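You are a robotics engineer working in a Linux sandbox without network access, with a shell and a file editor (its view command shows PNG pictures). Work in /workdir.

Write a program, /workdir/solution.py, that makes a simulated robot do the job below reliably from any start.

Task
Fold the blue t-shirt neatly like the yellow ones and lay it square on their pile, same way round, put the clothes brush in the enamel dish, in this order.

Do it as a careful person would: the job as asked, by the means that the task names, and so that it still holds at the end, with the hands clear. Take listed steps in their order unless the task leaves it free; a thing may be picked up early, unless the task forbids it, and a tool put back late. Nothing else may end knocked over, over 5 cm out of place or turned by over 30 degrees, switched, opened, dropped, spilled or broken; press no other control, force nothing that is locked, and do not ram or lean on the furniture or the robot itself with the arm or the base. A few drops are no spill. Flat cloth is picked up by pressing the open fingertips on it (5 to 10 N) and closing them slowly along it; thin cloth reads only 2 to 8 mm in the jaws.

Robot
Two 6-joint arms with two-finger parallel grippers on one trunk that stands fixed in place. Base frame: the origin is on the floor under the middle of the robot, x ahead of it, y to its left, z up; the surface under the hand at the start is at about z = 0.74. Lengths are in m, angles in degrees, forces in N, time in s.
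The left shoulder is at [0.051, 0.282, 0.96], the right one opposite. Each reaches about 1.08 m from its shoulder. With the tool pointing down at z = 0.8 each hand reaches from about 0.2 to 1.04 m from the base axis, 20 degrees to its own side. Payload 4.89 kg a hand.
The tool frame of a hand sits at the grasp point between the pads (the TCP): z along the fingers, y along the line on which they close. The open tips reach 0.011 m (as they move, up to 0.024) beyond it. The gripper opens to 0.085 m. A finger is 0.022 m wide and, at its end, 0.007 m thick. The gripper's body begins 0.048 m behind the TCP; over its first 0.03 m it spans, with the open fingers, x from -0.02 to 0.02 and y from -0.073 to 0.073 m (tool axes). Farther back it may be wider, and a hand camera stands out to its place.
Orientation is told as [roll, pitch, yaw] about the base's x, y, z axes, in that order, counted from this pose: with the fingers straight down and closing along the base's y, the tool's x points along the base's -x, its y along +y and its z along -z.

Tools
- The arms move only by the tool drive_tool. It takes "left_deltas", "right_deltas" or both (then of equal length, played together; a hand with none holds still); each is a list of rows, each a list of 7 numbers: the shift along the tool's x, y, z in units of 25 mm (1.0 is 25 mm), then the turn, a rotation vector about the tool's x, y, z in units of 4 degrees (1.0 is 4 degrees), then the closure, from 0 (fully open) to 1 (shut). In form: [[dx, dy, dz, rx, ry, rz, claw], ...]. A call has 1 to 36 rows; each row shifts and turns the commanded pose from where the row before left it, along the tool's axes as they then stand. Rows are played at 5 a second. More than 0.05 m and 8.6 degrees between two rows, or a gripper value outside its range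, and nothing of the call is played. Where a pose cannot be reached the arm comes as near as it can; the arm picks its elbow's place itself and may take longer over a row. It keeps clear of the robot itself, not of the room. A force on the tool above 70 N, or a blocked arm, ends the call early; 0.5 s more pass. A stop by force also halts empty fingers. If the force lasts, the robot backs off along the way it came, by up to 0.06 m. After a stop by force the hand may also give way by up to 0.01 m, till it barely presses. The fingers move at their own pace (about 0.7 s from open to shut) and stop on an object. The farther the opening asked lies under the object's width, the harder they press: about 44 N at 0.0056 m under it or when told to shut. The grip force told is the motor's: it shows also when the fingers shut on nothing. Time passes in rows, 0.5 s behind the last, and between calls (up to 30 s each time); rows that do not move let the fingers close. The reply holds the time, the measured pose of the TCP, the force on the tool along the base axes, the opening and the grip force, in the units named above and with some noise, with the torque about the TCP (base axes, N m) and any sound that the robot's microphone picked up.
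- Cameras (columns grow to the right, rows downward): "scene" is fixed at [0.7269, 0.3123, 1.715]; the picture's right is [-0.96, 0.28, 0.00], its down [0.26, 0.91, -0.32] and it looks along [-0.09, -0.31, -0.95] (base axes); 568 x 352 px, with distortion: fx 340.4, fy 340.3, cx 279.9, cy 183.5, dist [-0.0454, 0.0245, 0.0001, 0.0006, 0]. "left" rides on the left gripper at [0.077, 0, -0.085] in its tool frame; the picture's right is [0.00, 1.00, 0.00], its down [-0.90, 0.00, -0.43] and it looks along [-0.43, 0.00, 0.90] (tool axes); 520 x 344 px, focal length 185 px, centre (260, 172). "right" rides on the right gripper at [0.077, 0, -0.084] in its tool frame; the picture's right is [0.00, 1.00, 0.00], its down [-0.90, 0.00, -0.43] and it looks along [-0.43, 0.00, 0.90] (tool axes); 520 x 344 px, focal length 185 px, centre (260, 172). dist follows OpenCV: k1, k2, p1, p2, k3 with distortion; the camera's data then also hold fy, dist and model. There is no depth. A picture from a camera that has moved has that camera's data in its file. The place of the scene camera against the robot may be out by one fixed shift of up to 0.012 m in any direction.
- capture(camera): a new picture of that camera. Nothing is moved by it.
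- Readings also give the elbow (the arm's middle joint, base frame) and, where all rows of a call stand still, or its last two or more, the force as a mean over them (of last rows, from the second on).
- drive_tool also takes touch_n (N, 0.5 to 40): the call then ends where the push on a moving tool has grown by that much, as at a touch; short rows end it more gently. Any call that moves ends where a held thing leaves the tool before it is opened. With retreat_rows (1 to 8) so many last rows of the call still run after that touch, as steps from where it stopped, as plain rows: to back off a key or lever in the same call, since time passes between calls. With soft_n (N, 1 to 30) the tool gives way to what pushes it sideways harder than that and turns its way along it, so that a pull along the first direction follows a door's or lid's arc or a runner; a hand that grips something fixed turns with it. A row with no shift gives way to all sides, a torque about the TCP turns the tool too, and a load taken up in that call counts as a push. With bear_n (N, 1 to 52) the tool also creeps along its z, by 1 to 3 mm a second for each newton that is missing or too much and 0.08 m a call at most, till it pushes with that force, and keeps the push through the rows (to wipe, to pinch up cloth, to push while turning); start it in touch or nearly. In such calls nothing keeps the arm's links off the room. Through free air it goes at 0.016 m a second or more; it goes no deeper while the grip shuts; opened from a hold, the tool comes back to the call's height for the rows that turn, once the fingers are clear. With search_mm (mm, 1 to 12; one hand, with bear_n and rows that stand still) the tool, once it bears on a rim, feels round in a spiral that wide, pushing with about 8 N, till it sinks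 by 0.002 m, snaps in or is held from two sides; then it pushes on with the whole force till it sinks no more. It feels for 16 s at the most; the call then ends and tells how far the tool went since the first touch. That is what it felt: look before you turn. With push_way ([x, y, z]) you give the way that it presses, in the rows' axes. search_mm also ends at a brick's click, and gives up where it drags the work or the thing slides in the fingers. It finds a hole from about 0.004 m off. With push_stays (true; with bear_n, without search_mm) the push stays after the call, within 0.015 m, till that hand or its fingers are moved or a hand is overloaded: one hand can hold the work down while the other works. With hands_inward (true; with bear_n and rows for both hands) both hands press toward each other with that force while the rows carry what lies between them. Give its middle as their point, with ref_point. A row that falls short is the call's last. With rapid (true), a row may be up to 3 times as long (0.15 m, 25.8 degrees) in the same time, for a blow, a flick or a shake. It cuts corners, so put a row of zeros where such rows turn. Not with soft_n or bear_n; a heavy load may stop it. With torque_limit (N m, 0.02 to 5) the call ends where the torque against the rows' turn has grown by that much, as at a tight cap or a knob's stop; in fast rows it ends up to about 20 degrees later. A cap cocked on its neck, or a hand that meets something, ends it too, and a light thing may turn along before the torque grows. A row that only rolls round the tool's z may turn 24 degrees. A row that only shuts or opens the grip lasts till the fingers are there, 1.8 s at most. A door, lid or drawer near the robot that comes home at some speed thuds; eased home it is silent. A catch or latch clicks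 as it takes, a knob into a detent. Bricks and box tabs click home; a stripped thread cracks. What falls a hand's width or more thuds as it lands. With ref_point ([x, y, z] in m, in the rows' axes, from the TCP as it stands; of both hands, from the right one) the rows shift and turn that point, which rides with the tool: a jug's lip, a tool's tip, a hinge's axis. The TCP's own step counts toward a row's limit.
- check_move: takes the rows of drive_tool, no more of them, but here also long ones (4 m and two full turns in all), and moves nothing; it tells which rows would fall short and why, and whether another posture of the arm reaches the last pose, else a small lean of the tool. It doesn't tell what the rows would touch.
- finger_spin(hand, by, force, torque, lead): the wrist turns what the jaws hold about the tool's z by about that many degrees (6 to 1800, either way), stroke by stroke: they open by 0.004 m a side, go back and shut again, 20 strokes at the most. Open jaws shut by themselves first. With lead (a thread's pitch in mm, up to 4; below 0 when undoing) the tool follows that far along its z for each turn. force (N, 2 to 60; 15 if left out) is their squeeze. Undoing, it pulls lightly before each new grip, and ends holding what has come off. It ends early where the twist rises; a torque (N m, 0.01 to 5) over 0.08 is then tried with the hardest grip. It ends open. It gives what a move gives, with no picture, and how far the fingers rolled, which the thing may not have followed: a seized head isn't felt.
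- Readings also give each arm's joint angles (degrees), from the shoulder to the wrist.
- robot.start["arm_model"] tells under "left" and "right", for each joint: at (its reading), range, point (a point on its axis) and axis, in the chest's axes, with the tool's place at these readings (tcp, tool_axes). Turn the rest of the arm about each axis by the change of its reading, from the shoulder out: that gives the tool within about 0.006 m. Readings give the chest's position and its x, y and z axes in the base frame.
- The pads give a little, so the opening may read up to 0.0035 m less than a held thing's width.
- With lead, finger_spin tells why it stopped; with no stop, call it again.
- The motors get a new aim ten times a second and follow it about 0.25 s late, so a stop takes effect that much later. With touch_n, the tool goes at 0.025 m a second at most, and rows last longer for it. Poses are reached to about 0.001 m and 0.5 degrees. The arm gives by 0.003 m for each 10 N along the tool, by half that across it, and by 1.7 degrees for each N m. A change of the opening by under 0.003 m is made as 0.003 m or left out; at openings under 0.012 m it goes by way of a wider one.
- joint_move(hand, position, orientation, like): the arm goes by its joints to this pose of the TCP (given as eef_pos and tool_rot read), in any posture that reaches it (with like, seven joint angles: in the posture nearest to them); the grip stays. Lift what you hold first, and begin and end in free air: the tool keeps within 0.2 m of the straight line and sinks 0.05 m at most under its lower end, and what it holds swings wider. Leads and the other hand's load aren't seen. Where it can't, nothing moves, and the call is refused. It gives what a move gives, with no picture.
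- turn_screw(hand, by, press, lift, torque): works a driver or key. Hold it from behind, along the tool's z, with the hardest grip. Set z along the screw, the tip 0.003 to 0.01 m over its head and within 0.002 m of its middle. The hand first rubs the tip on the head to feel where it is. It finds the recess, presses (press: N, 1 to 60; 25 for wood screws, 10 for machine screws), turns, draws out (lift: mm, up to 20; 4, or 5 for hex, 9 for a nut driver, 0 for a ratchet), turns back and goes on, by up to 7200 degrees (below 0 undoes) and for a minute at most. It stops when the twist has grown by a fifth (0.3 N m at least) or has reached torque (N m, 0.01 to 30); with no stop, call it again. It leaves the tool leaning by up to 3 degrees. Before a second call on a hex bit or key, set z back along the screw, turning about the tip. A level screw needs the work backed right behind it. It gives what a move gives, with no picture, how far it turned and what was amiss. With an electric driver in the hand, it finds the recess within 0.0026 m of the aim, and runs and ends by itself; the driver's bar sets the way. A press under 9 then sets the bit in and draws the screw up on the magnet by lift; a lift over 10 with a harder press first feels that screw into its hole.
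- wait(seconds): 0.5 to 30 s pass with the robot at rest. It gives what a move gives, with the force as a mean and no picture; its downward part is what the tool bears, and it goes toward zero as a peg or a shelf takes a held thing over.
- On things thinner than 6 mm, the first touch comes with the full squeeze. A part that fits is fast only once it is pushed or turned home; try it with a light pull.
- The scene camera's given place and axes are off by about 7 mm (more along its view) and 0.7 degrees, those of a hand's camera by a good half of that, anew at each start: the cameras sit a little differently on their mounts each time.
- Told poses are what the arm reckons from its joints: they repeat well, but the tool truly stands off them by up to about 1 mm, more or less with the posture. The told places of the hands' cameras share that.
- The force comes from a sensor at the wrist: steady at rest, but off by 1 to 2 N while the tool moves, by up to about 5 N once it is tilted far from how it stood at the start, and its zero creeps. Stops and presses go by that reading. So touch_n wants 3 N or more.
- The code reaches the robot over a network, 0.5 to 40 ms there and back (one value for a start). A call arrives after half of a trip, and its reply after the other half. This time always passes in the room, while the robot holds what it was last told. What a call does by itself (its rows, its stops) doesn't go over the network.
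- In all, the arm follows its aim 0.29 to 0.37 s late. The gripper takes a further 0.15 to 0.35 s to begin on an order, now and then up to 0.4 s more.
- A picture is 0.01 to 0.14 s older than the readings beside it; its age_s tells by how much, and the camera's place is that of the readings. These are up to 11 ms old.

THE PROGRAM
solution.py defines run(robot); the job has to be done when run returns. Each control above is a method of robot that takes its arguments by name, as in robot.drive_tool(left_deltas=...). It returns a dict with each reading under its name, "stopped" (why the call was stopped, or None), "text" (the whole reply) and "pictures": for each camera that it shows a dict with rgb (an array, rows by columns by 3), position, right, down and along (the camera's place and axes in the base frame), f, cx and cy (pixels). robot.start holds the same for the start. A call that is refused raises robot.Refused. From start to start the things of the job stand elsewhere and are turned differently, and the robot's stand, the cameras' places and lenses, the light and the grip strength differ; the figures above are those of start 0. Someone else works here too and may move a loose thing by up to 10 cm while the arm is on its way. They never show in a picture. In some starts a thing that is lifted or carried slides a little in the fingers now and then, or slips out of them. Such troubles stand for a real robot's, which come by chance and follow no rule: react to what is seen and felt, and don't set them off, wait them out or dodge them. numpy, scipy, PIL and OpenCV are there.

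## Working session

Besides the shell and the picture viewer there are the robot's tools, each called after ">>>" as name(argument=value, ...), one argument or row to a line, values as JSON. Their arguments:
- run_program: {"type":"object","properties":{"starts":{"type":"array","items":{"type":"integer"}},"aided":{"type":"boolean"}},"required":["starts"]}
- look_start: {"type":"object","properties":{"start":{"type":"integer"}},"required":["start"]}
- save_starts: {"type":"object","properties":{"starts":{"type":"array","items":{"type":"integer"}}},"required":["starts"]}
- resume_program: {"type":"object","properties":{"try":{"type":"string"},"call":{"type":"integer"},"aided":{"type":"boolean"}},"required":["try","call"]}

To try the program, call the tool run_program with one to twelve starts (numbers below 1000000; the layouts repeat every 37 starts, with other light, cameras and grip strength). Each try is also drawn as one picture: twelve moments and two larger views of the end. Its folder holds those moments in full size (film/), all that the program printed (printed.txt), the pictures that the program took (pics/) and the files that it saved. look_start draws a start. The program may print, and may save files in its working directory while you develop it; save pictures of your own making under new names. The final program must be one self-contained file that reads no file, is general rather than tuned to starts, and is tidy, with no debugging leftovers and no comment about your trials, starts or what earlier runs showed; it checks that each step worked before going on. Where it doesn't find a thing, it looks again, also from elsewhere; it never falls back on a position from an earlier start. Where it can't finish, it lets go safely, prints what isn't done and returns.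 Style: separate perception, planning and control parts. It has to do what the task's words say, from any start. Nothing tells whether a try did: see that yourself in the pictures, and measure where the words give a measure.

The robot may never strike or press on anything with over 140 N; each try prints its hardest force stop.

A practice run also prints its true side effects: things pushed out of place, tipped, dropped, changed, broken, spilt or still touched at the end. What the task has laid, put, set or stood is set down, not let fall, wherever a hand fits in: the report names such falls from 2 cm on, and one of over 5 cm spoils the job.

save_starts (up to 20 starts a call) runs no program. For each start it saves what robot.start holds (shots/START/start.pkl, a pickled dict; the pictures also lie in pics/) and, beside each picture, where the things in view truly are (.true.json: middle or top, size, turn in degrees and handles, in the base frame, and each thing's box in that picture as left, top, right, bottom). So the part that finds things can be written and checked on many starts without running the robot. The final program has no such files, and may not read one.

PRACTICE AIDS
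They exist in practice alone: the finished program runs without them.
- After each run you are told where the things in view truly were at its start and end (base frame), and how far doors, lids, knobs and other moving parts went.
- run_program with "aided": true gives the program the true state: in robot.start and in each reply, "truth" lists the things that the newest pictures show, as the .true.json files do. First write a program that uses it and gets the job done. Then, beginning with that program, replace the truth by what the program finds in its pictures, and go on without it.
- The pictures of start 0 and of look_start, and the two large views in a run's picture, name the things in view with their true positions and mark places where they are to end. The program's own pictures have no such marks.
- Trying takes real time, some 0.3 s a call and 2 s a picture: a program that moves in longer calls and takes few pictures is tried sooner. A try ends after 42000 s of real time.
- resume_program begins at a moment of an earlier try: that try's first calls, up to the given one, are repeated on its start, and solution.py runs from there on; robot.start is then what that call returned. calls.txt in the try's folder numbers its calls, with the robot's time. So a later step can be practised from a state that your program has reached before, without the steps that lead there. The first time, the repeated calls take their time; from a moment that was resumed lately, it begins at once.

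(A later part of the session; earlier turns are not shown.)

```bash
cd /workdir && ls && cat build.sh && wc -l src/*.py && cat src/a_head.py src/c_plan.py
```

```text
__pycache__
build.sh
dev
pics
runs
shots
solution.py
src
start0
view
#!/bin/bash
cd /workdir
cat src/[a-e]_*.py > solution.py
if [ "$1" = dev ]; then cat dev/harness.py >> solution.py
python3 - "$2" >> solution.py <<'P'
import sys,pickle
V=eval(sys.argv[1] or '{}')
print('_VAR=',{pickle.load(open(f'shots/{s}/start.pkl','rb'))['left_eef_pos'][0]:v for s,v in V.items()})
P
fi
python3 -m py_compile solution.py && wc -l solution.py; date
   59 src/a_head.py
  387 src/b_perc.py
  215 src/c_plan.py
  184 src/d_ctrl.py
  269 src/e_task.py
 1114 total
"""Fold the blue t-shirt, lay it on the pile of yellow ones, put the brush in the dish.

The shirt stays face up throughout. Both hands pinch a fold line and lift it until the flap
hangs; laying the line down again puts the flap underneath. After both sides, the strip is
lifted by its middle, so that it hangs in half, and is laid out on the pile.
"""
from dataclasses import dataclass, replace

import cv2
import numpy as np
from scipy import ndimage
from scipy.spatial.transform import Rotation

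HANDS = ("left", "right")
UP = np.array([0.0, 0.0, 1.0])
TOOL_DOWN = np.diag([-1.0, 1.0, -1.0])

TABLE_Z = 0.74              # first guess; it is then measured by touch
FULL_OPENING = 0.0852
FINGER_HALF_WIDTH = 0.011
TIP_LENGTH = 0.024          # from the TCP to the tips of nearly shut fingers
CAMERA_MOUNT = np.array([0.078, 0.0, -0.083])
BRUSH_SIZE = np.array([0.09, 0.034, 0.03])
DISH_HEIGHT = 0.02


class Unfinished(Exception):
    """A step of the job cannot be carried out."""


def unit(angle):
    return np.array([np.cos(angle), np.sin(angle)])


def wrap(angle, period=2 * np.pi):
    return (angle + period / 2) % period - period / 2


def tool_axes(roll_pitch_yaw):
    return Rotation.from_euler("xyz", roll_pitch_yaw, degrees=True).as_matrix() @ TOOL_DOWN


@dataclass
class Frame:
    """A place and heading on the table: u runs along the heading, v to its left."""
    origin: np.ndarray
    heading: float

    @property
    def axes(self):
        return np.array([unit(self.heading), unit(self.heading + np.pi / 2)])

    def world(self, u, v):
        return self.origin + np.array([u, v]) @ self.axes

    def local(self, points):
        return (np.asarray(points) - self.origin) @ self.axes.T


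# ------------------------------------------------------------------------------ planning

PINCH_OPENING = 0.045
CLOTH = 0.002               # height of pressed cloth over what it lies on
FOLD_FALL = 0.018           # how far past the fingertips a pinched fold falls when let go
SIZE_ALLOWANCE = 0.008      # the rounded edges of a folded shirt that don't show from above
TAPER = {1: 0.017, -1: 0.011}       # by side; hanging sleeves widen the collar end again
DRAG = {1: 0.015, -1: 0.03}         # a fold is drawn this far outward to pull it smooth
GRIP_INSET = 0.057          # from the strip's edge: deep enough to hold the flap's free edge
LEAST_HALF_SPAN = 0.03      # keeps the grippers apart when they lean away from each other
HALF_LEAN = 15
LAY_PITCH = 30
TUCK = {1: 'taut', -1: 'new'}
HEM_EXTRA = 0.001
LIFT_STEP = 0.025
HALF_OPENING = 0.045
LAY_DRAG = 0.0
TOE = {1: 10, -1: 10}
SPREAD = 0.004


@dataclass
class Pose:
    position: np.ndarray
    axes: np.ndarray

    @property
    def tip(self):
        """The middle of the fingertips, at the height of their lowest corner."""
        low = FINGER_HALF_WIDTH * abs(self.axes[2, 0])
        return self.position + TIP_LENGTH * self.axes[:, 2] - low * UP

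    @staticmethod
    def at_tip(place, z, axes):
        return Pose(np.append(place, z) - Pose(np.zeros(3), axes).tip, axes)

    def shifted(self, shift):
        return Pose(self.position + shift, self.axes)


def hand_axes(yaw, *leans):
    """Fingers down, turned by yaw, then swung in turn by each (toward heading, degrees)."""
    axes = Rotation.from_rotvec(yaw * UP).as_matrix() @ TOOL_DOWN
    for toward, degrees in leans:
        hinge = np.append(unit(toward - np.pi / 2), 0)
        axes = Rotation.from_rotvec(np.radians(degrees) * hinge).as_matrix() @ axes
    return axes


class Reach:
    """Tells from the arm's model whether a pose leaves the elbow comfortably bent."""

    def __init__(self, model, chest):
        points, axes = np.array(model["point"]), np.array(model["axis"])
        in_plane = points - np.outer(points @ axes[1], axes[1])
        self.shoulder = points[0] + chest
        self.span = 0.985 * (np.linalg.norm(in_plane[3] - in_plane[1])
                             + np.linalg.norm(in_plane[4] - in_plane[3]))
        self.side_step = (points[5] - points[0]) @ axes[1]
        self.wrist = abs((points[6] - points[5]) @ axes[5])
        self.hand = abs((np.array(model["tcp"]) - points[5]) @ axes[6])

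    def spare(self, pose):
        wrist = pose.position - self.hand * pose.axes[:, 2] - self.shoulder
        bearing = (np.arctan2(wrist[1], wrist[0])
                   - np.arcsin(np.clip(self.side_step / np.hypot(*wrist[:2]), -1, 1)))
        normal = np.append(unit(bearing + np.pi / 2), 0)
        link = np.cross(pose.axes[:, 2], normal)
        forearm_end = wrist - self.side_step * normal - self.wrist * link / np.linalg.norm(link)
        return self.span - np.linalg.norm(forearm_end)

    def first_within(self, paths):
        """The first of these paths that is in reach all along, or None."""
        spares = [min(self.spare(pose) for pose in path) for path in paths]
        best = next((i for i, spare in enumerate(spares) if spare >= 0), int(np.argmax(spares)))
        return paths[best] if spares[best] > -0.012 else None

    def bearing(self, place):
        return np.arctan2(*(place - self.shoulder[:2])[::-1])

    def look_pose(self, place, z):
        """A pose from which the hand's camera has the place in the clear part of its picture."""
        outward = self.bearing(place)
        for back in np.arange(0, 1, 0.03):
            lean = np.clip(160 * (back - 0.06), 0, 20)
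            pose = Pose(np.append(place - back * unit(outward), z), hand_axes(0.0, (outward, lean)))
            if self.spare(pose) >= 0:
                break
        return pose

    def rest_pose(self, z):
        outside = np.sign(self.shoulder[1]) * 0.15
        return Pose(np.append(self.shoulder[:2] + [0.5, outside], z), hand_axes(0.0))

    def sweep(self):
        """Places that together cover the table in front of this arm."""
        outside = np.sign(self.shoulder[1])
        return [self.shoulder[:2] + [ahead, outside * across]
                for across in (0.0, -0.22, 0.25) for ahead in (0.6, 0.85)]


@dataclass
class Fold:
    """Each hand's poses: pressed on the cloth, pinched, just raised, then lifted and laid."""
    paths: dict
    lift_end: int
    opening: float

    def part(self, first, last=None):
        return {hand: path[first:last] for hand, path in self.paths.items()}

    def over(self, index, height):
        return {hand: [path[index].shifted(height * UP)] for hand, path in self.paths.items()}


def half_widths(shirt, pile):
    """For each side, how far from the shirt's middle it is to be folded, along the length."""
    half = (pile.width + SIZE_ALLOWANCE) / 2
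    return {side: np.poly1d([-taper / shirt.length, half + HEM_EXTRA]) for side, taper in TAPER.items()}


def plan_side_fold(reach, shirt, side, line, flap, table_z):
    """Ways to tuck under what lies beyond the line v(u) on one side; the flap is that long."""
    gather = PINCH_OPENING / 2
    lift = flap - gather + 0.005
    drag = DRAG[side]
    down = {'old': [(0.75, 0.8), (0.25, 0.3)], 'mid': [(0.8, 0.78), (0.33, 0.33), (0.12, 0.13)], 'taut': [(0.78, 0.78), (0.35, 0.45), (0.05, 0.2)], 'new': [(0.82, 0.75), (0.42, 0.3), (0.16, 0.12)]}[TUCK[side]]
    inward_and_up = [(0, 0), (gather, 0), (gather + 0.005, 0.02),
                     (gather + 0.35 * lift, 0.52 * lift), (gather + 0.85 * lift, lift),
                     *[(gather + a * lift, h * lift) for a, h in down],
                     (gather - 0.003 - drag, 0.012)]
    heading = shirt.frame.heading + np.arctan(line[1])

    def path(hand, u, least_lean):
        frame = Frame(shirt.frame.world(u, line(u) + side * 0.003), heading)
        return reach[hand].first_within([
            [Pose.at_tip(frame.world(0, -side * inward), table_z + CLOTH + up,
                         hand_axes(heading, (heading, lean))) for inward, up in inward_and_up]
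            for lean in range(least_lean, 41, 5)])

    shoulder = shirt.top_at(line(shirt.length) + side * 0.01) - 0.03
    return [Fold({"left": path("left", shoulder, far), "right": path("right", 0.02, near)}, 5, PINCH_OPENING)
            for far, near in ((25, 0), (25, 15), (35, 10))]


def plan_half_fold(reach, strip, pile, table_z, pile_z):
    """Ways to lift the strip by the line across its middle and lay it out on the pile."""
    edges = {side: strip.edge(side, 0.9) for side in (1, -1)}
    shoulder = min(strip.top_at(edges[side](strip.length) - side * 0.012) for side in edges)
    line = min(strip.length - pile.length - 1.5 * SIZE_ALLOWANCE, shoulder / 2 + 0.004)
    half_span = max((edges[1] - edges[-1])(line) / 2 - GRIP_INSET, LEAST_HALF_SPAN)
    middle = (edges[1] + edges[-1]) / 2
    lying = Frame(strip.frame.world(0, middle(0)), strip.frame.heading + np.arctan(middle[1]))
    gather = HALF_OPENING / 2
    hang = strip.length - line - gather
    clear = pile_z + hang + 0.02
    floor = table_z + CLOTH
    end = FOLD_FALL - SIZE_ALLOWANCE / 2
    # frame, u, height, share of the hand's pitch toward the collar
    stations = [(lying, line, floor, 0), (lying, line + gather, floor, 0),
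                (lying, line + gather + 0.005, floor + 0.02, 0),
                (lying, line + gather + 0.03, floor + 0.12, 0.4),
                (lying, line + gather + 0.03, clear, 1),
                (pile.frame, end + hang + 0.015 + LAY_DRAG / 3, clear, 1),
                (pile.frame, end + 0.5 * hang + LAY_DRAG, pile_z + 0.5 * hang, 1),
                (pile.frame, end + 0.1 * hang + LAY_DRAG, pile_z + 0.018 + 0.082 * hang - LAY_DRAG / 3, 1),
                (pile.frame, end, pile_z + 0.018, 1)]

    def path(side, lean):
        return [Pose.at_tip(frame.world(u, side * (half_span + share * SPREAD)), z,
                            hand_axes(frame.heading - side * np.pi / 2,
                                      (frame.heading - side * np.pi / 2, lean + share * TOE[side]),
                                      (frame.heading, share * LAY_PITCH)))
                for frame, u, z, share in stations]

    return [Fold({hand: reach[hand].first_within([path(side, lean) for lean in range(least, 41, 5)])
                  for hand, side in zip(HANDS, (1, -1))}, 6, HALF_OPENING) for least in (HALF_LEAN, HALF_LEAN + 5)]


def way_around(start, goal, pile):
    """The place at which a carry from start to goal bends to keep clear of the pile."""
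    share = np.clip((pile.middle - start) @ (goal - start) / max(np.sum((goal - start) ** 2), 1e-9), 0.3, 0.7)
    away = start + share * (goal - start) - pile.middle
    return pile.middle + away * max(1, 0.26 / np.linalg.norm(away))


def plan_brush_carry(reach, brush, goal, pile, table_z):
    """Poses that hold the brush level: gripped, lifted, half way, over the goal and at it."""
    # A leaning hand lowers its camera, which has to pass over the pile.
    most_lean = 15 if np.linalg.norm(goal.origin - pile.middle) < 0.28 else 35

    def yaw_at(frame):
        bearing = reach.bearing(frame.origin)
        return bearing + wrap(frame.heading - bearing, np.pi)

    first, last = yaw_at(brush.frame), yaw_at(goal)
    stations = [(brush.middle, first, 0), (brush.middle, first, 0.025),
                (way_around(brush.middle, goal.origin, pile), last, DISH_HEIGHT + 0.018),
                (goal.origin, last, DISH_HEIGHT + 0.018), (goal.origin, last, 0)]
    return reach.first_within([[Pose.at_tip(place, table_z + 0.003 + up, hand_axes(yaw, (yaw, lean)))
                                for place, yaw, up in stations] for lean in range(0, most_lean + 1, 5)])


def overhang(packet, pile):
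    """How far the packet's edges lie outside the pile's: foot, right, collar end, left."""
    points = pile.frame.local(packet.points)
    low, high = np.percentile(points, [0.1, 99.9], axis=0)
    corner = np.array([0, -pile.width / 2])
    return np.append(corner - low, high - corner - [pile.length, pile.width]) - SIZE_ALLOWANCE / 2


def lies_in(brush, dish):
    return np.abs(dish.frame.local(brush.points)).max() < np.abs(dish.patch).max() - 0.012
```

```bash
cd /workdir && cat src/d_ctrl.py src/e_task.py
```

```text
# ------------------------------------------------------------------------------- control

FREE_STEP = 0.045           # metres a row
CARRY_STEP = 0.025
TURN_STEP = np.radians(8.0)
GIVE = 0.0003               # metres that the arm yields along the tool for each newton
PINCH_FORCE = 9.0
CLOTH_IN_JAWS = 0.0015


def rows_through(start, steps):
    """The rows that lead a hand from its start through (pose, opening) steps."""
    rows = []
    for pose, opening in steps:
        shift = start.axes.T @ (pose.position - start.position) / 0.025
        turn = Rotation.from_matrix(start.axes.T @ pose.axes).as_rotvec(degrees=True) / 4
        rows.append([*map(float, (*shift, *turn, np.clip(1 - opening / FULL_OPENING, 0, 1)))])
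        start = pose
    return rows


class Arms:
    """Both arms, moved through poses in the base frame."""

    def __init__(self, robot):
        self.robot = robot
        self.state = robot.start
        self.opening = {hand: self.width(hand) for hand in HANDS}

    def pose(self, hand):
        return Pose(np.array(self.state[hand + "_eef_pos"], float),
                    tool_axes(self.state[hand + "_tool_rot"]))

    def width(self, hand):
        return self.state[hand + "_grip_width"]

    def commanded(self, hand):
        """The pose that the next rows count from: under a push it lies beyond the measured one."""
        pose = self.pose(hand)
        push = -np.array(self.state[hand + "_force"]) @ pose.axes[:, 2]
        return pose.shifted(GIVE * push * pose.axes[:, 2]) if push > 4 else pose

    def is_at(self, hand, pose):
        now = self.pose(hand)
        return (np.linalg.norm(now.position - pose.position) < 0.008
                and np.abs(now.axes - pose.axes).max() < 0.05)

    def can_follow(self, paths):
        rows = {hand + "_deltas": rows_through(self.pose(hand), [(pose, PINCH_OPENING) for pose in path])
                for hand, path in paths.items()}
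        return "short" not in self.robot.check_move(**rows)["text"]

    def play(self, steps, starts=None, **options):
        """Play for each hand as many (pose, opening), a row each. Tells whether none was stopped."""
        for first in range(0, max(map(len, steps.values())), 36):
            rows = {}
            for hand in steps:
                start = starts[hand] if starts and not first else self.commanded(hand)
                rows[hand + "_deltas"] = rows_through(start, steps[hand][first:first + 36])
                self.opening[hand] = steps[hand][-1][1]
            self.state = self.robot.drive_tool(**rows, **options)
            if self.state["stopped"]:
                return False
        return True

    def move(self, paths, step=FREE_STEP, opening=None, **options):
        """Lead the hands in step through their lists of poses. Tells whether they arrived."""
        last = {hand: self.commanded(hand) for hand in paths}
        steps = {hand: [] for hand in paths}
        for leg in range(max(map(len, paths.values()))):
            goals = {hand: path[min(leg, len(path) - 1)] for hand, path in paths.items()}
            shifts = {hand: goals[hand].position - last[hand].position for hand in paths}
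            turns = {hand: Rotation.from_matrix(last[hand].axes.T @ goals[hand].axes).as_rotvec()
                     for hand in paths}
            count = int(np.ceil(max(1, *(np.linalg.norm(s) / step for s in shifts.values()),
                                    *(np.linalg.norm(t) / TURN_STEP for t in turns.values()))))
            for hand in paths:
                for share in np.arange(1, count + 1) / count:
                    axes = last[hand].axes @ Rotation.from_rotvec(share * turns[hand]).as_matrix()
                    steps[hand].append((Pose(last[hand].position + share * shifts[hand], axes),
                                        self.opening[hand] if opening is None else opening))
            last = goals
        return self.play(steps, **options) and all(self.is_at(hand, last[hand]) for hand in paths)

    def go(self, paths, opening):
        """Move empty hands through free air; if they hinder each other, one after the other."""
        paths = {hand: path for hand, path in paths.items()
                 if not self.is_at(hand, path[-1]) or abs(self.opening[hand] - opening) > 0.002}
        if not paths or self.move(paths, opening=opening):
            return
        for hand in 2 * list(paths):
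            if not self.is_at(hand, paths[hand][-1]):
                self.move({hand: paths[hand][-1:]}, opening=opening)
        if not all(self.is_at(hand, path[-1]) for hand, path in paths.items()):
            raise Unfinished("an arm did not get to its place")

    def set_opening(self, hands, opening, rows=2):
        self.play({hand: [(self.commanded(hand), opening)] * rows for hand in hands})

    def rise(self, hands, height):
        self.move({hand: [self.pose(hand).shifted(height * UP)] for hand in hands})

    def touch_down(self, hands, lowest, force=4.0):
        """Lower the fingertips toward a height till they meet something. Tells whether they did."""
        depth = min(self.pose(hand).tip[2] for hand in hands) - lowest
        self.move({hand: [self.pose(hand).shifted(-depth * UP)] for hand in hands}, 0.005, touch_n=force)
        return bool(self.state["stopped"])

    def feel_height(self, hand, place, guess):
        """The height of what lies at a place, by touch."""
        self.go({hand: [Pose.at_tip(place, guess + 0.03, hand_axes(0.0))]}, 0.02)
        if not self.touch_down([hand], guess - 0.04, 3.0):
            raise Unfinished("nothing was felt where a surface was seen")
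        height = self.pose(hand).tip[2]
        self.rise([hand], 0.1)
        return height

    def pinch(self, paths):
        """Press the open fingertips on the cloth and shut them slowly, each hand along its path."""
        steps, starts = {}, {hand: self.pose(hand) for hand in paths}
        for hand, (pressed, pinched) in paths.items():
            shift = pinched.position - pressed.position
            steps[hand] = [(starts[hand].shifted(share * shift), (1 - share) * self.opening[hand])
                           for share in (0, 0, 0, 0.15, 0.3, 0.45, 0.6, 0.75, 0.9, 1, 1)]
        self.play(steps, starts, bear_n=PINCH_FORCE)

    def carry_cloth(self, paths, step=CARRY_STEP):
        """Tells whether both hands arrived with the cloth still in their jaws."""
        return self.move(paths, step) and all(self.width(hand) >= CLOTH_IN_JAWS for hand in paths)

    def holds_brush(self, hand):
        return BRUSH_SIZE[2] - 0.008 < self.width(hand) < BRUSH_SIZE[1] + 0.008

    def let_go(self, hands, opening):
        """Open a little and draw the fingers out along themselves, then upward."""
        self.set_opening(hands, opening)
        paths = {}
        for hand in hands:
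            back = self.pose(hand).shifted(-0.03 * self.pose(hand).axes[:, 2])
            paths[hand] = [back, back.shifted(0.07 * UP)]
        self.move(paths, step=0.035)


class Eyes:
    """Takes pictures, and corrects the place of each hand's camera by its fingertips."""

    def __init__(self, robot, arms, reach):
        self.robot, self.arms, self.reach = robot, arms, reach
        self.offsets = {hand: [] for hand in HANDS}

    def view(self, camera):
        picture = self.robot.capture(camera=camera)["pictures"][camera]
        if camera not in HANDS:
            return View(picture, on_hand=False)
        axes, offsets = self.arms.pose(camera).axes, self.offsets[camera]
        if self.arms.width(camera) > FULL_OPENING - 0.001 and len(offsets) < 3:
            offset = mount_offset(View(picture, on_hand=True), axes)
            offsets += [] if offset is None else [offset]
        shift = axes @ np.median(offsets, axis=0) if offsets else 0.0
        return View(picture, on_hand=True, shift=shift)

    def places_to_look(self, hand, find, known):
        if known:
            yield known.middle
        for camera in ("scene", *HANDS):
            seen = find(self.view(camera))
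            if seen:
                yield seen.middle
        yield from self.reach[hand].sweep()

    def locate(self, hand, find, known, z):
        """Look at a thing from height z right over it, searching for it if need be."""
        for place in self.places_to_look(hand, find, known):
            for _ in range(3):
                self.arms.go({hand: [self.reach[hand].look_pose(place, z)]}, FULL_OPENING)
                thing = find(self.view(hand))
                if not thing or np.linalg.norm(thing.middle - place) < (0.1 if thing.whole else 0.03):
                    break
                place = thing.middle
            if thing:
                return thing
        return None


# ---------------------------------------------------------------------------------- task

ATTEMPTS = 3
SHIRT_LOOK = 0.39           # heights of the hand over what it looks at
PILE_LOOK = 0.26
BRUSH_LOOK = 0.22
REST_HEIGHT = 0.3
EDGE_TOLERANCE = 0.025


def needed(thing, name):
    if thing is None:
        raise Unfinished(f"the {name} was not found")
    return thing


class Job:
    """The steps of the job, and what is known of the things at present."""

    def __init__(self, robot):
        chest = np.array(robot.start["chest position"])
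        self.reach = {hand: Reach(robot.start["arm_model"][hand], chest) for hand in HANDS}
        self.arms = Arms(robot)
        self.eyes = Eyes(robot, self.arms, self.reach)
        self.table_z = TABLE_Z
        self.pile_z = TABLE_Z + 0.04
        self.shirt = self.pile = self.dish = self.brush = None
        self.shirt_heading = self.free_spot = None
        self.close_ups_missed = 0

    # -- looking

    def see_shirt(self, view):
        return find_shirt(view, self.table_z + 0.004, self.shirt_heading)

    def see_pile(self, view):
        return find_pile(view, self.pile_z - 0.011)

    def see_packet(self, view):
        return find_shirt(view, self.pile_z + 0.015, self.pile.frame.heading)

    def see_dish(self, view):
        return find_dish(view, self.table_z + DISH_HEIGHT)

    def see_brush(self, view):
        return find_brush(view, self.table_z + BRUSH_SIZE[2] - 0.002)

    def hand_tops(self, z):
        return [TopView(self.eyes.view(hand), z) for hand in HANDS]

    def look_at_cloth(self):
        heights = {"left": self.table_z + SHIRT_LOOK, "right": self.pile_z + PILE_LOOK}
        if self.shirt and self.pile:
            self.arms.go({hand: [self.reach[hand].look_pose(thing.middle, heights[hand])]
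                          for hand, thing in zip(HANDS, (self.shirt, self.pile))}, FULL_OPENING)
        self.pile = needed(self.eyes.locate("right", self.see_pile, self.pile, heights["right"]), "pile")
        self.shirt = needed(self.eyes.locate("left", self.see_shirt, self.shirt, heights["left"]), "shirt")
        self.shirt_heading = self.shirt.frame.heading

    def survey(self):
        scene = self.eyes.view("scene")
        self.shirt, self.pile, self.brush = self.see_shirt(scene), self.see_pile(scene), self.see_brush(scene)
        self.look_at_cloth()
        self.pile_z = self.arms.feel_height("right", self.pile.middle, self.pile_z)
        self.table_z = self.arms.feel_height("left", self.shirt.middle, self.table_z) - CLOTH
        self.look_at_cloth()
        self.free_spot = self.shirt.frame.world(0.13, -0.04)

    def rest(self, hands):
        self.arms.go({hand: [self.reach[hand].rest_pose(self.table_z + REST_HEIGHT)] for hand in hands},
                     FULL_OPENING)

    # -- the shirt

    def first_free(self, folds):
        for fold in folds:
            if all(fold.paths.values()):
                hover = fold.over(0, 0.08)
                if self.arms.can_follow({hand: hover[hand] + fold.paths[hand] for hand in HANDS}):
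                    return fold
        raise Unfinished("the hands cannot reach the fold together")

    def take_up(self, plan):
        """Pinch the shirt with both hands and raise it a little. Gives the fold that is begun."""
        for attempt in range(2 * ATTEMPTS):
            fold = self.first_free(plan())
            self.arms.go(fold.over(0, 0.08), fold.opening)
            if attempt >= ATTEMPTS or not has_moved(self.shirt, self.hand_tops(self.table_z + 0.004)):
                self.arms.move(fold.over(0, 0.004), step=0.04)
                self.arms.pinch(fold.part(0, 2))
                if self.arms.carry_cloth(fold.part(2, 3)):
                    return fold
                self.arms.move(fold.over(1, 0.008))
                self.arms.let_go(HANDS, 0.025)
            self.look_at_cloth()
        raise Unfinished("the shirt could not be picked up")

    def fold_side(self, side, keep, straight, flap):
        """Tuck one side under, leaving the width keep(u) from the other side's straight edge."""
        def line():
            return self.shirt.edge(-side, straight) + side * keep

        for _ in range(ATTEMPTS):
            fold = self.take_up(lambda: plan_side_fold(self.reach, self.shirt, side, line(), flap, self.table_z))
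            self.arms.carry_cloth(fold.part(3, fold.lift_end))
            self.arms.carry_cloth(fold.part(fold.lift_end), 0.02)
            self.arms.let_go(HANDS, 0.025)
            self.look_at_cloth()
            if self.shirt.beyond(line(), side) < EDGE_TOLERANCE:
                return
        raise Unfinished("a side of the shirt did not stay tucked under")

    def fold_sides(self):
        half = half_widths(self.shirt, self.pile)
        flap = {side: self.shirt.beyond(side * half[side], side) for side in half}
        self.fold_side(-1, half[-1] + self.shirt.width / 2, 0.5, flap[-1])
        self.fold_side(1, half[-1] + half[1], 0.9, flap[1])

    def plan_half_fold(self):
        return plan_half_fold(self.reach, self.shirt, self.pile, self.table_z, self.pile_z)

    def lay_on_pile(self):
        fold = self.take_up(self.plan_half_fold)
        if not self.arms.carry_cloth(fold.part(3, fold.lift_end), LIFT_STEP):
            raise Unfinished("the shirt did not arrive over the pile in both hands")
        tops = self.hand_tops(self.pile_z - 0.011)
        if has_moved(self.pile, tops):
            self.pile = follow(self.pile, tops, TopView.yellow_cells)
            fold = self.plan_half_fold()[0]
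            if not all(fold.paths.values()):
                raise Unfinished("the pile was moved out of reach")
            self.arms.carry_cloth(fold.part(fold.lift_end - 1, fold.lift_end))
        self.arms.carry_cloth(fold.part(fold.lift_end), 0.02)
        self.arms.let_go(HANDS, 0.025)
        self.check_packet()

    def check_packet(self):
        self.rest(["left"])
        self.shirt = needed(self.eyes.locate("right", self.see_packet, self.pile, self.pile_z + PILE_LOOK),
                            "folded shirt")
        error = np.abs(overhang(self.shirt, self.pile)).max()
        if error > 2 * EDGE_TOLERANCE:
            raise Unfinished("the shirt does not lie folded on the pile")
        if error > EDGE_TOLERANCE:
            print(f"Not done well: an edge of the shirt is {100 * error:.1f} cm off the pile's.")

    # -- the brush

    def make_room_for(self, hand):
        self.rest([other for other in HANDS if other != hand])

    def locate_brush(self):
        on_left = not self.brush or self.brush.middle[1] > self.free_spot[1] + 0.05
        for hand in HANDS if on_left else HANDS[::-1]:
            self.make_room_for(hand)
            brush = self.eyes.locate(hand, self.see_brush, self.brush, self.table_z + BRUSH_LOOK)
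            if brush:
                return brush
        raise Unfinished("the brush was not found")

    def locate_dish(self):
        self.make_room_for("right")
        return needed(self.eyes.locate("right", self.see_dish, self.dish, self.table_z + PILE_LOOK), "dish")

    def plan_carry(self, hand, goal):
        return plan_brush_carry(self.reach[hand], self.brush, goal, self.pile, self.table_z)

    def dish_goal(self):
        return Frame(self.dish.middle, wrap(self.dish.frame.heading, np.pi / 2))

    def grip_brush(self, hand, goal):
        """Come down over the brush, look again and grip it. Gives the way on to the goal."""
        path = self.plan_carry(hand, goal)
        if not path:
            raise Unfinished("the brush is out of reach")
        self.arms.go({hand: [path[0].shifted(0.12 * UP), path[0].shifted(0.06 * UP)]}, FULL_OPENING)
        before, close_up = self.brush, self.see_brush(self.eyes.view(hand))
        self.brush = close_up or before
        self.close_ups_missed = 0 if close_up else self.close_ups_missed + 1
        if self.close_ups_missed == 1 or np.linalg.norm(self.brush.middle - before.middle) > 0.015:
            self.arms.rise([hand], 0.06)
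            return None
        path = self.plan_carry(hand, goal) or path
        self.arms.move({hand: [path[0].shifted(0.04 * UP)]}, opening=0.065)
        if self.arms.touch_down([hand], path[0].tip[2], 6.0):
            self.arms.rise([hand], 0.003)
        if self.arms.pose(hand).tip[2] < self.table_z + BRUSH_SIZE[2] - 0.003:
            self.arms.set_opening([hand], 0.0, 3)
            if self.arms.holds_brush(hand):
                higher = self.arms.pose(hand).tip[2] - path[0].tip[2]
                return [pose.shifted(higher * UP) for pose in path[1:-1]]
        self.arms.let_go([hand], 0.065)
        return None

    def carry_brush(self, hand, path):
        """Tells whether the brush is still in the hand, and notes where it was last felt."""
        arrived = self.arms.move({hand: path}, CARRY_STEP)
        self.brush = replace(self.brush, frame=Frame(self.arms.pose(hand).tip[:2], 0.0))
        return arrived and self.arms.holds_brush(hand)

    def carry_to_dish(self, hand, path):
        """Carry the brush over the dish, and after it if it is not where it was seen."""
        way_back = path[::-1]
        for _ in range(ATTEMPTS):
            if not self.carry_brush(hand, path):
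                return
            view, pose = self.eyes.view(hand), self.arms.pose(hand)
            view.hide_held_brush(pose.tip, pose.axes[:, 1])
            dish = follow(self.dish, [TopView(view, self.table_z + DISH_HEIGHT)], TopView.white_cells)
            if np.linalg.norm(dish.middle - self.dish.middle) < 0.018:
                return
            self.dish = dish
            path = self.reach[hand].first_within([[Pose.at_tip(dish.middle, pose.tip[2], pose.axes)]])
            if not path:
                break
        self.carry_brush(hand, way_back)

    def move_brush(self):
        """Take the brush to the dish or, where no hand reaches both, to where the other hand can."""
        direct = [hand for hand in HANDS if self.plan_carry(hand, self.dish_goal())]
        hand = direct[-1] if direct else "left"
        self.make_room_for(hand)
        path = self.grip_brush(hand, self.dish_goal() if direct else Frame(self.free_spot, 0.0))
        if path:
            (self.carry_to_dish if direct else self.carry_brush)(hand, path)
            if self.arms.holds_brush(hand):
                self.arms.touch_down([hand], self.table_z - 0.005)
            self.arms.let_go([hand], 0.055)

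    def put_brush_in_dish(self):
        self.dish = self.locate_dish()
        for _ in range(4 * ATTEMPTS):
            self.brush = self.locate_brush()
            if np.linalg.norm(self.brush.middle - self.dish.middle) < 0.2:
                self.dish = self.locate_dish()
                if lies_in(self.brush, self.dish):
                    return
            self.move_brush()
        raise Unfinished("the brush did not get into the dish")

    # -- the end

    def withdraw(self):
        """Set down what a hand still holds, and take both hands clear."""
        shut = [hand for hand in HANDS if self.arms.opening[hand] == 0]
        if shut:
            self.arms.touch_down(shut, self.table_z + 0.002)
            self.arms.let_go(shut, 0.05)
        lowest = min(self.arms.pose(hand).tip[2] for hand in HANDS)
        if lowest < self.pile_z + 0.08:
            self.arms.rise(HANDS, self.pile_z + 0.08 - lowest)
        self.rest(HANDS)


def run(robot):
    job = Job(robot)
    steps = [("find the things", job.survey), ("fold the shirt's sides", job.fold_sides),
             ("lay the shirt folded on the pile", job.lay_on_pile),
             ("put the brush in the dish", job.put_brush_in_dish)]
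    try:
        while steps:
            steps[0][1]()
            steps.pop(0)
    except (Unfinished, robot.Refused) as trouble:
        print(f"Stopped, as {trouble}. Not done: {'; '.join(name for name, _ in steps)}.")
    try:
        job.withdraw()
    except (Unfinished, robot.Refused) as trouble:
        print(f"The hands are not at rest, as {trouble}.")
```

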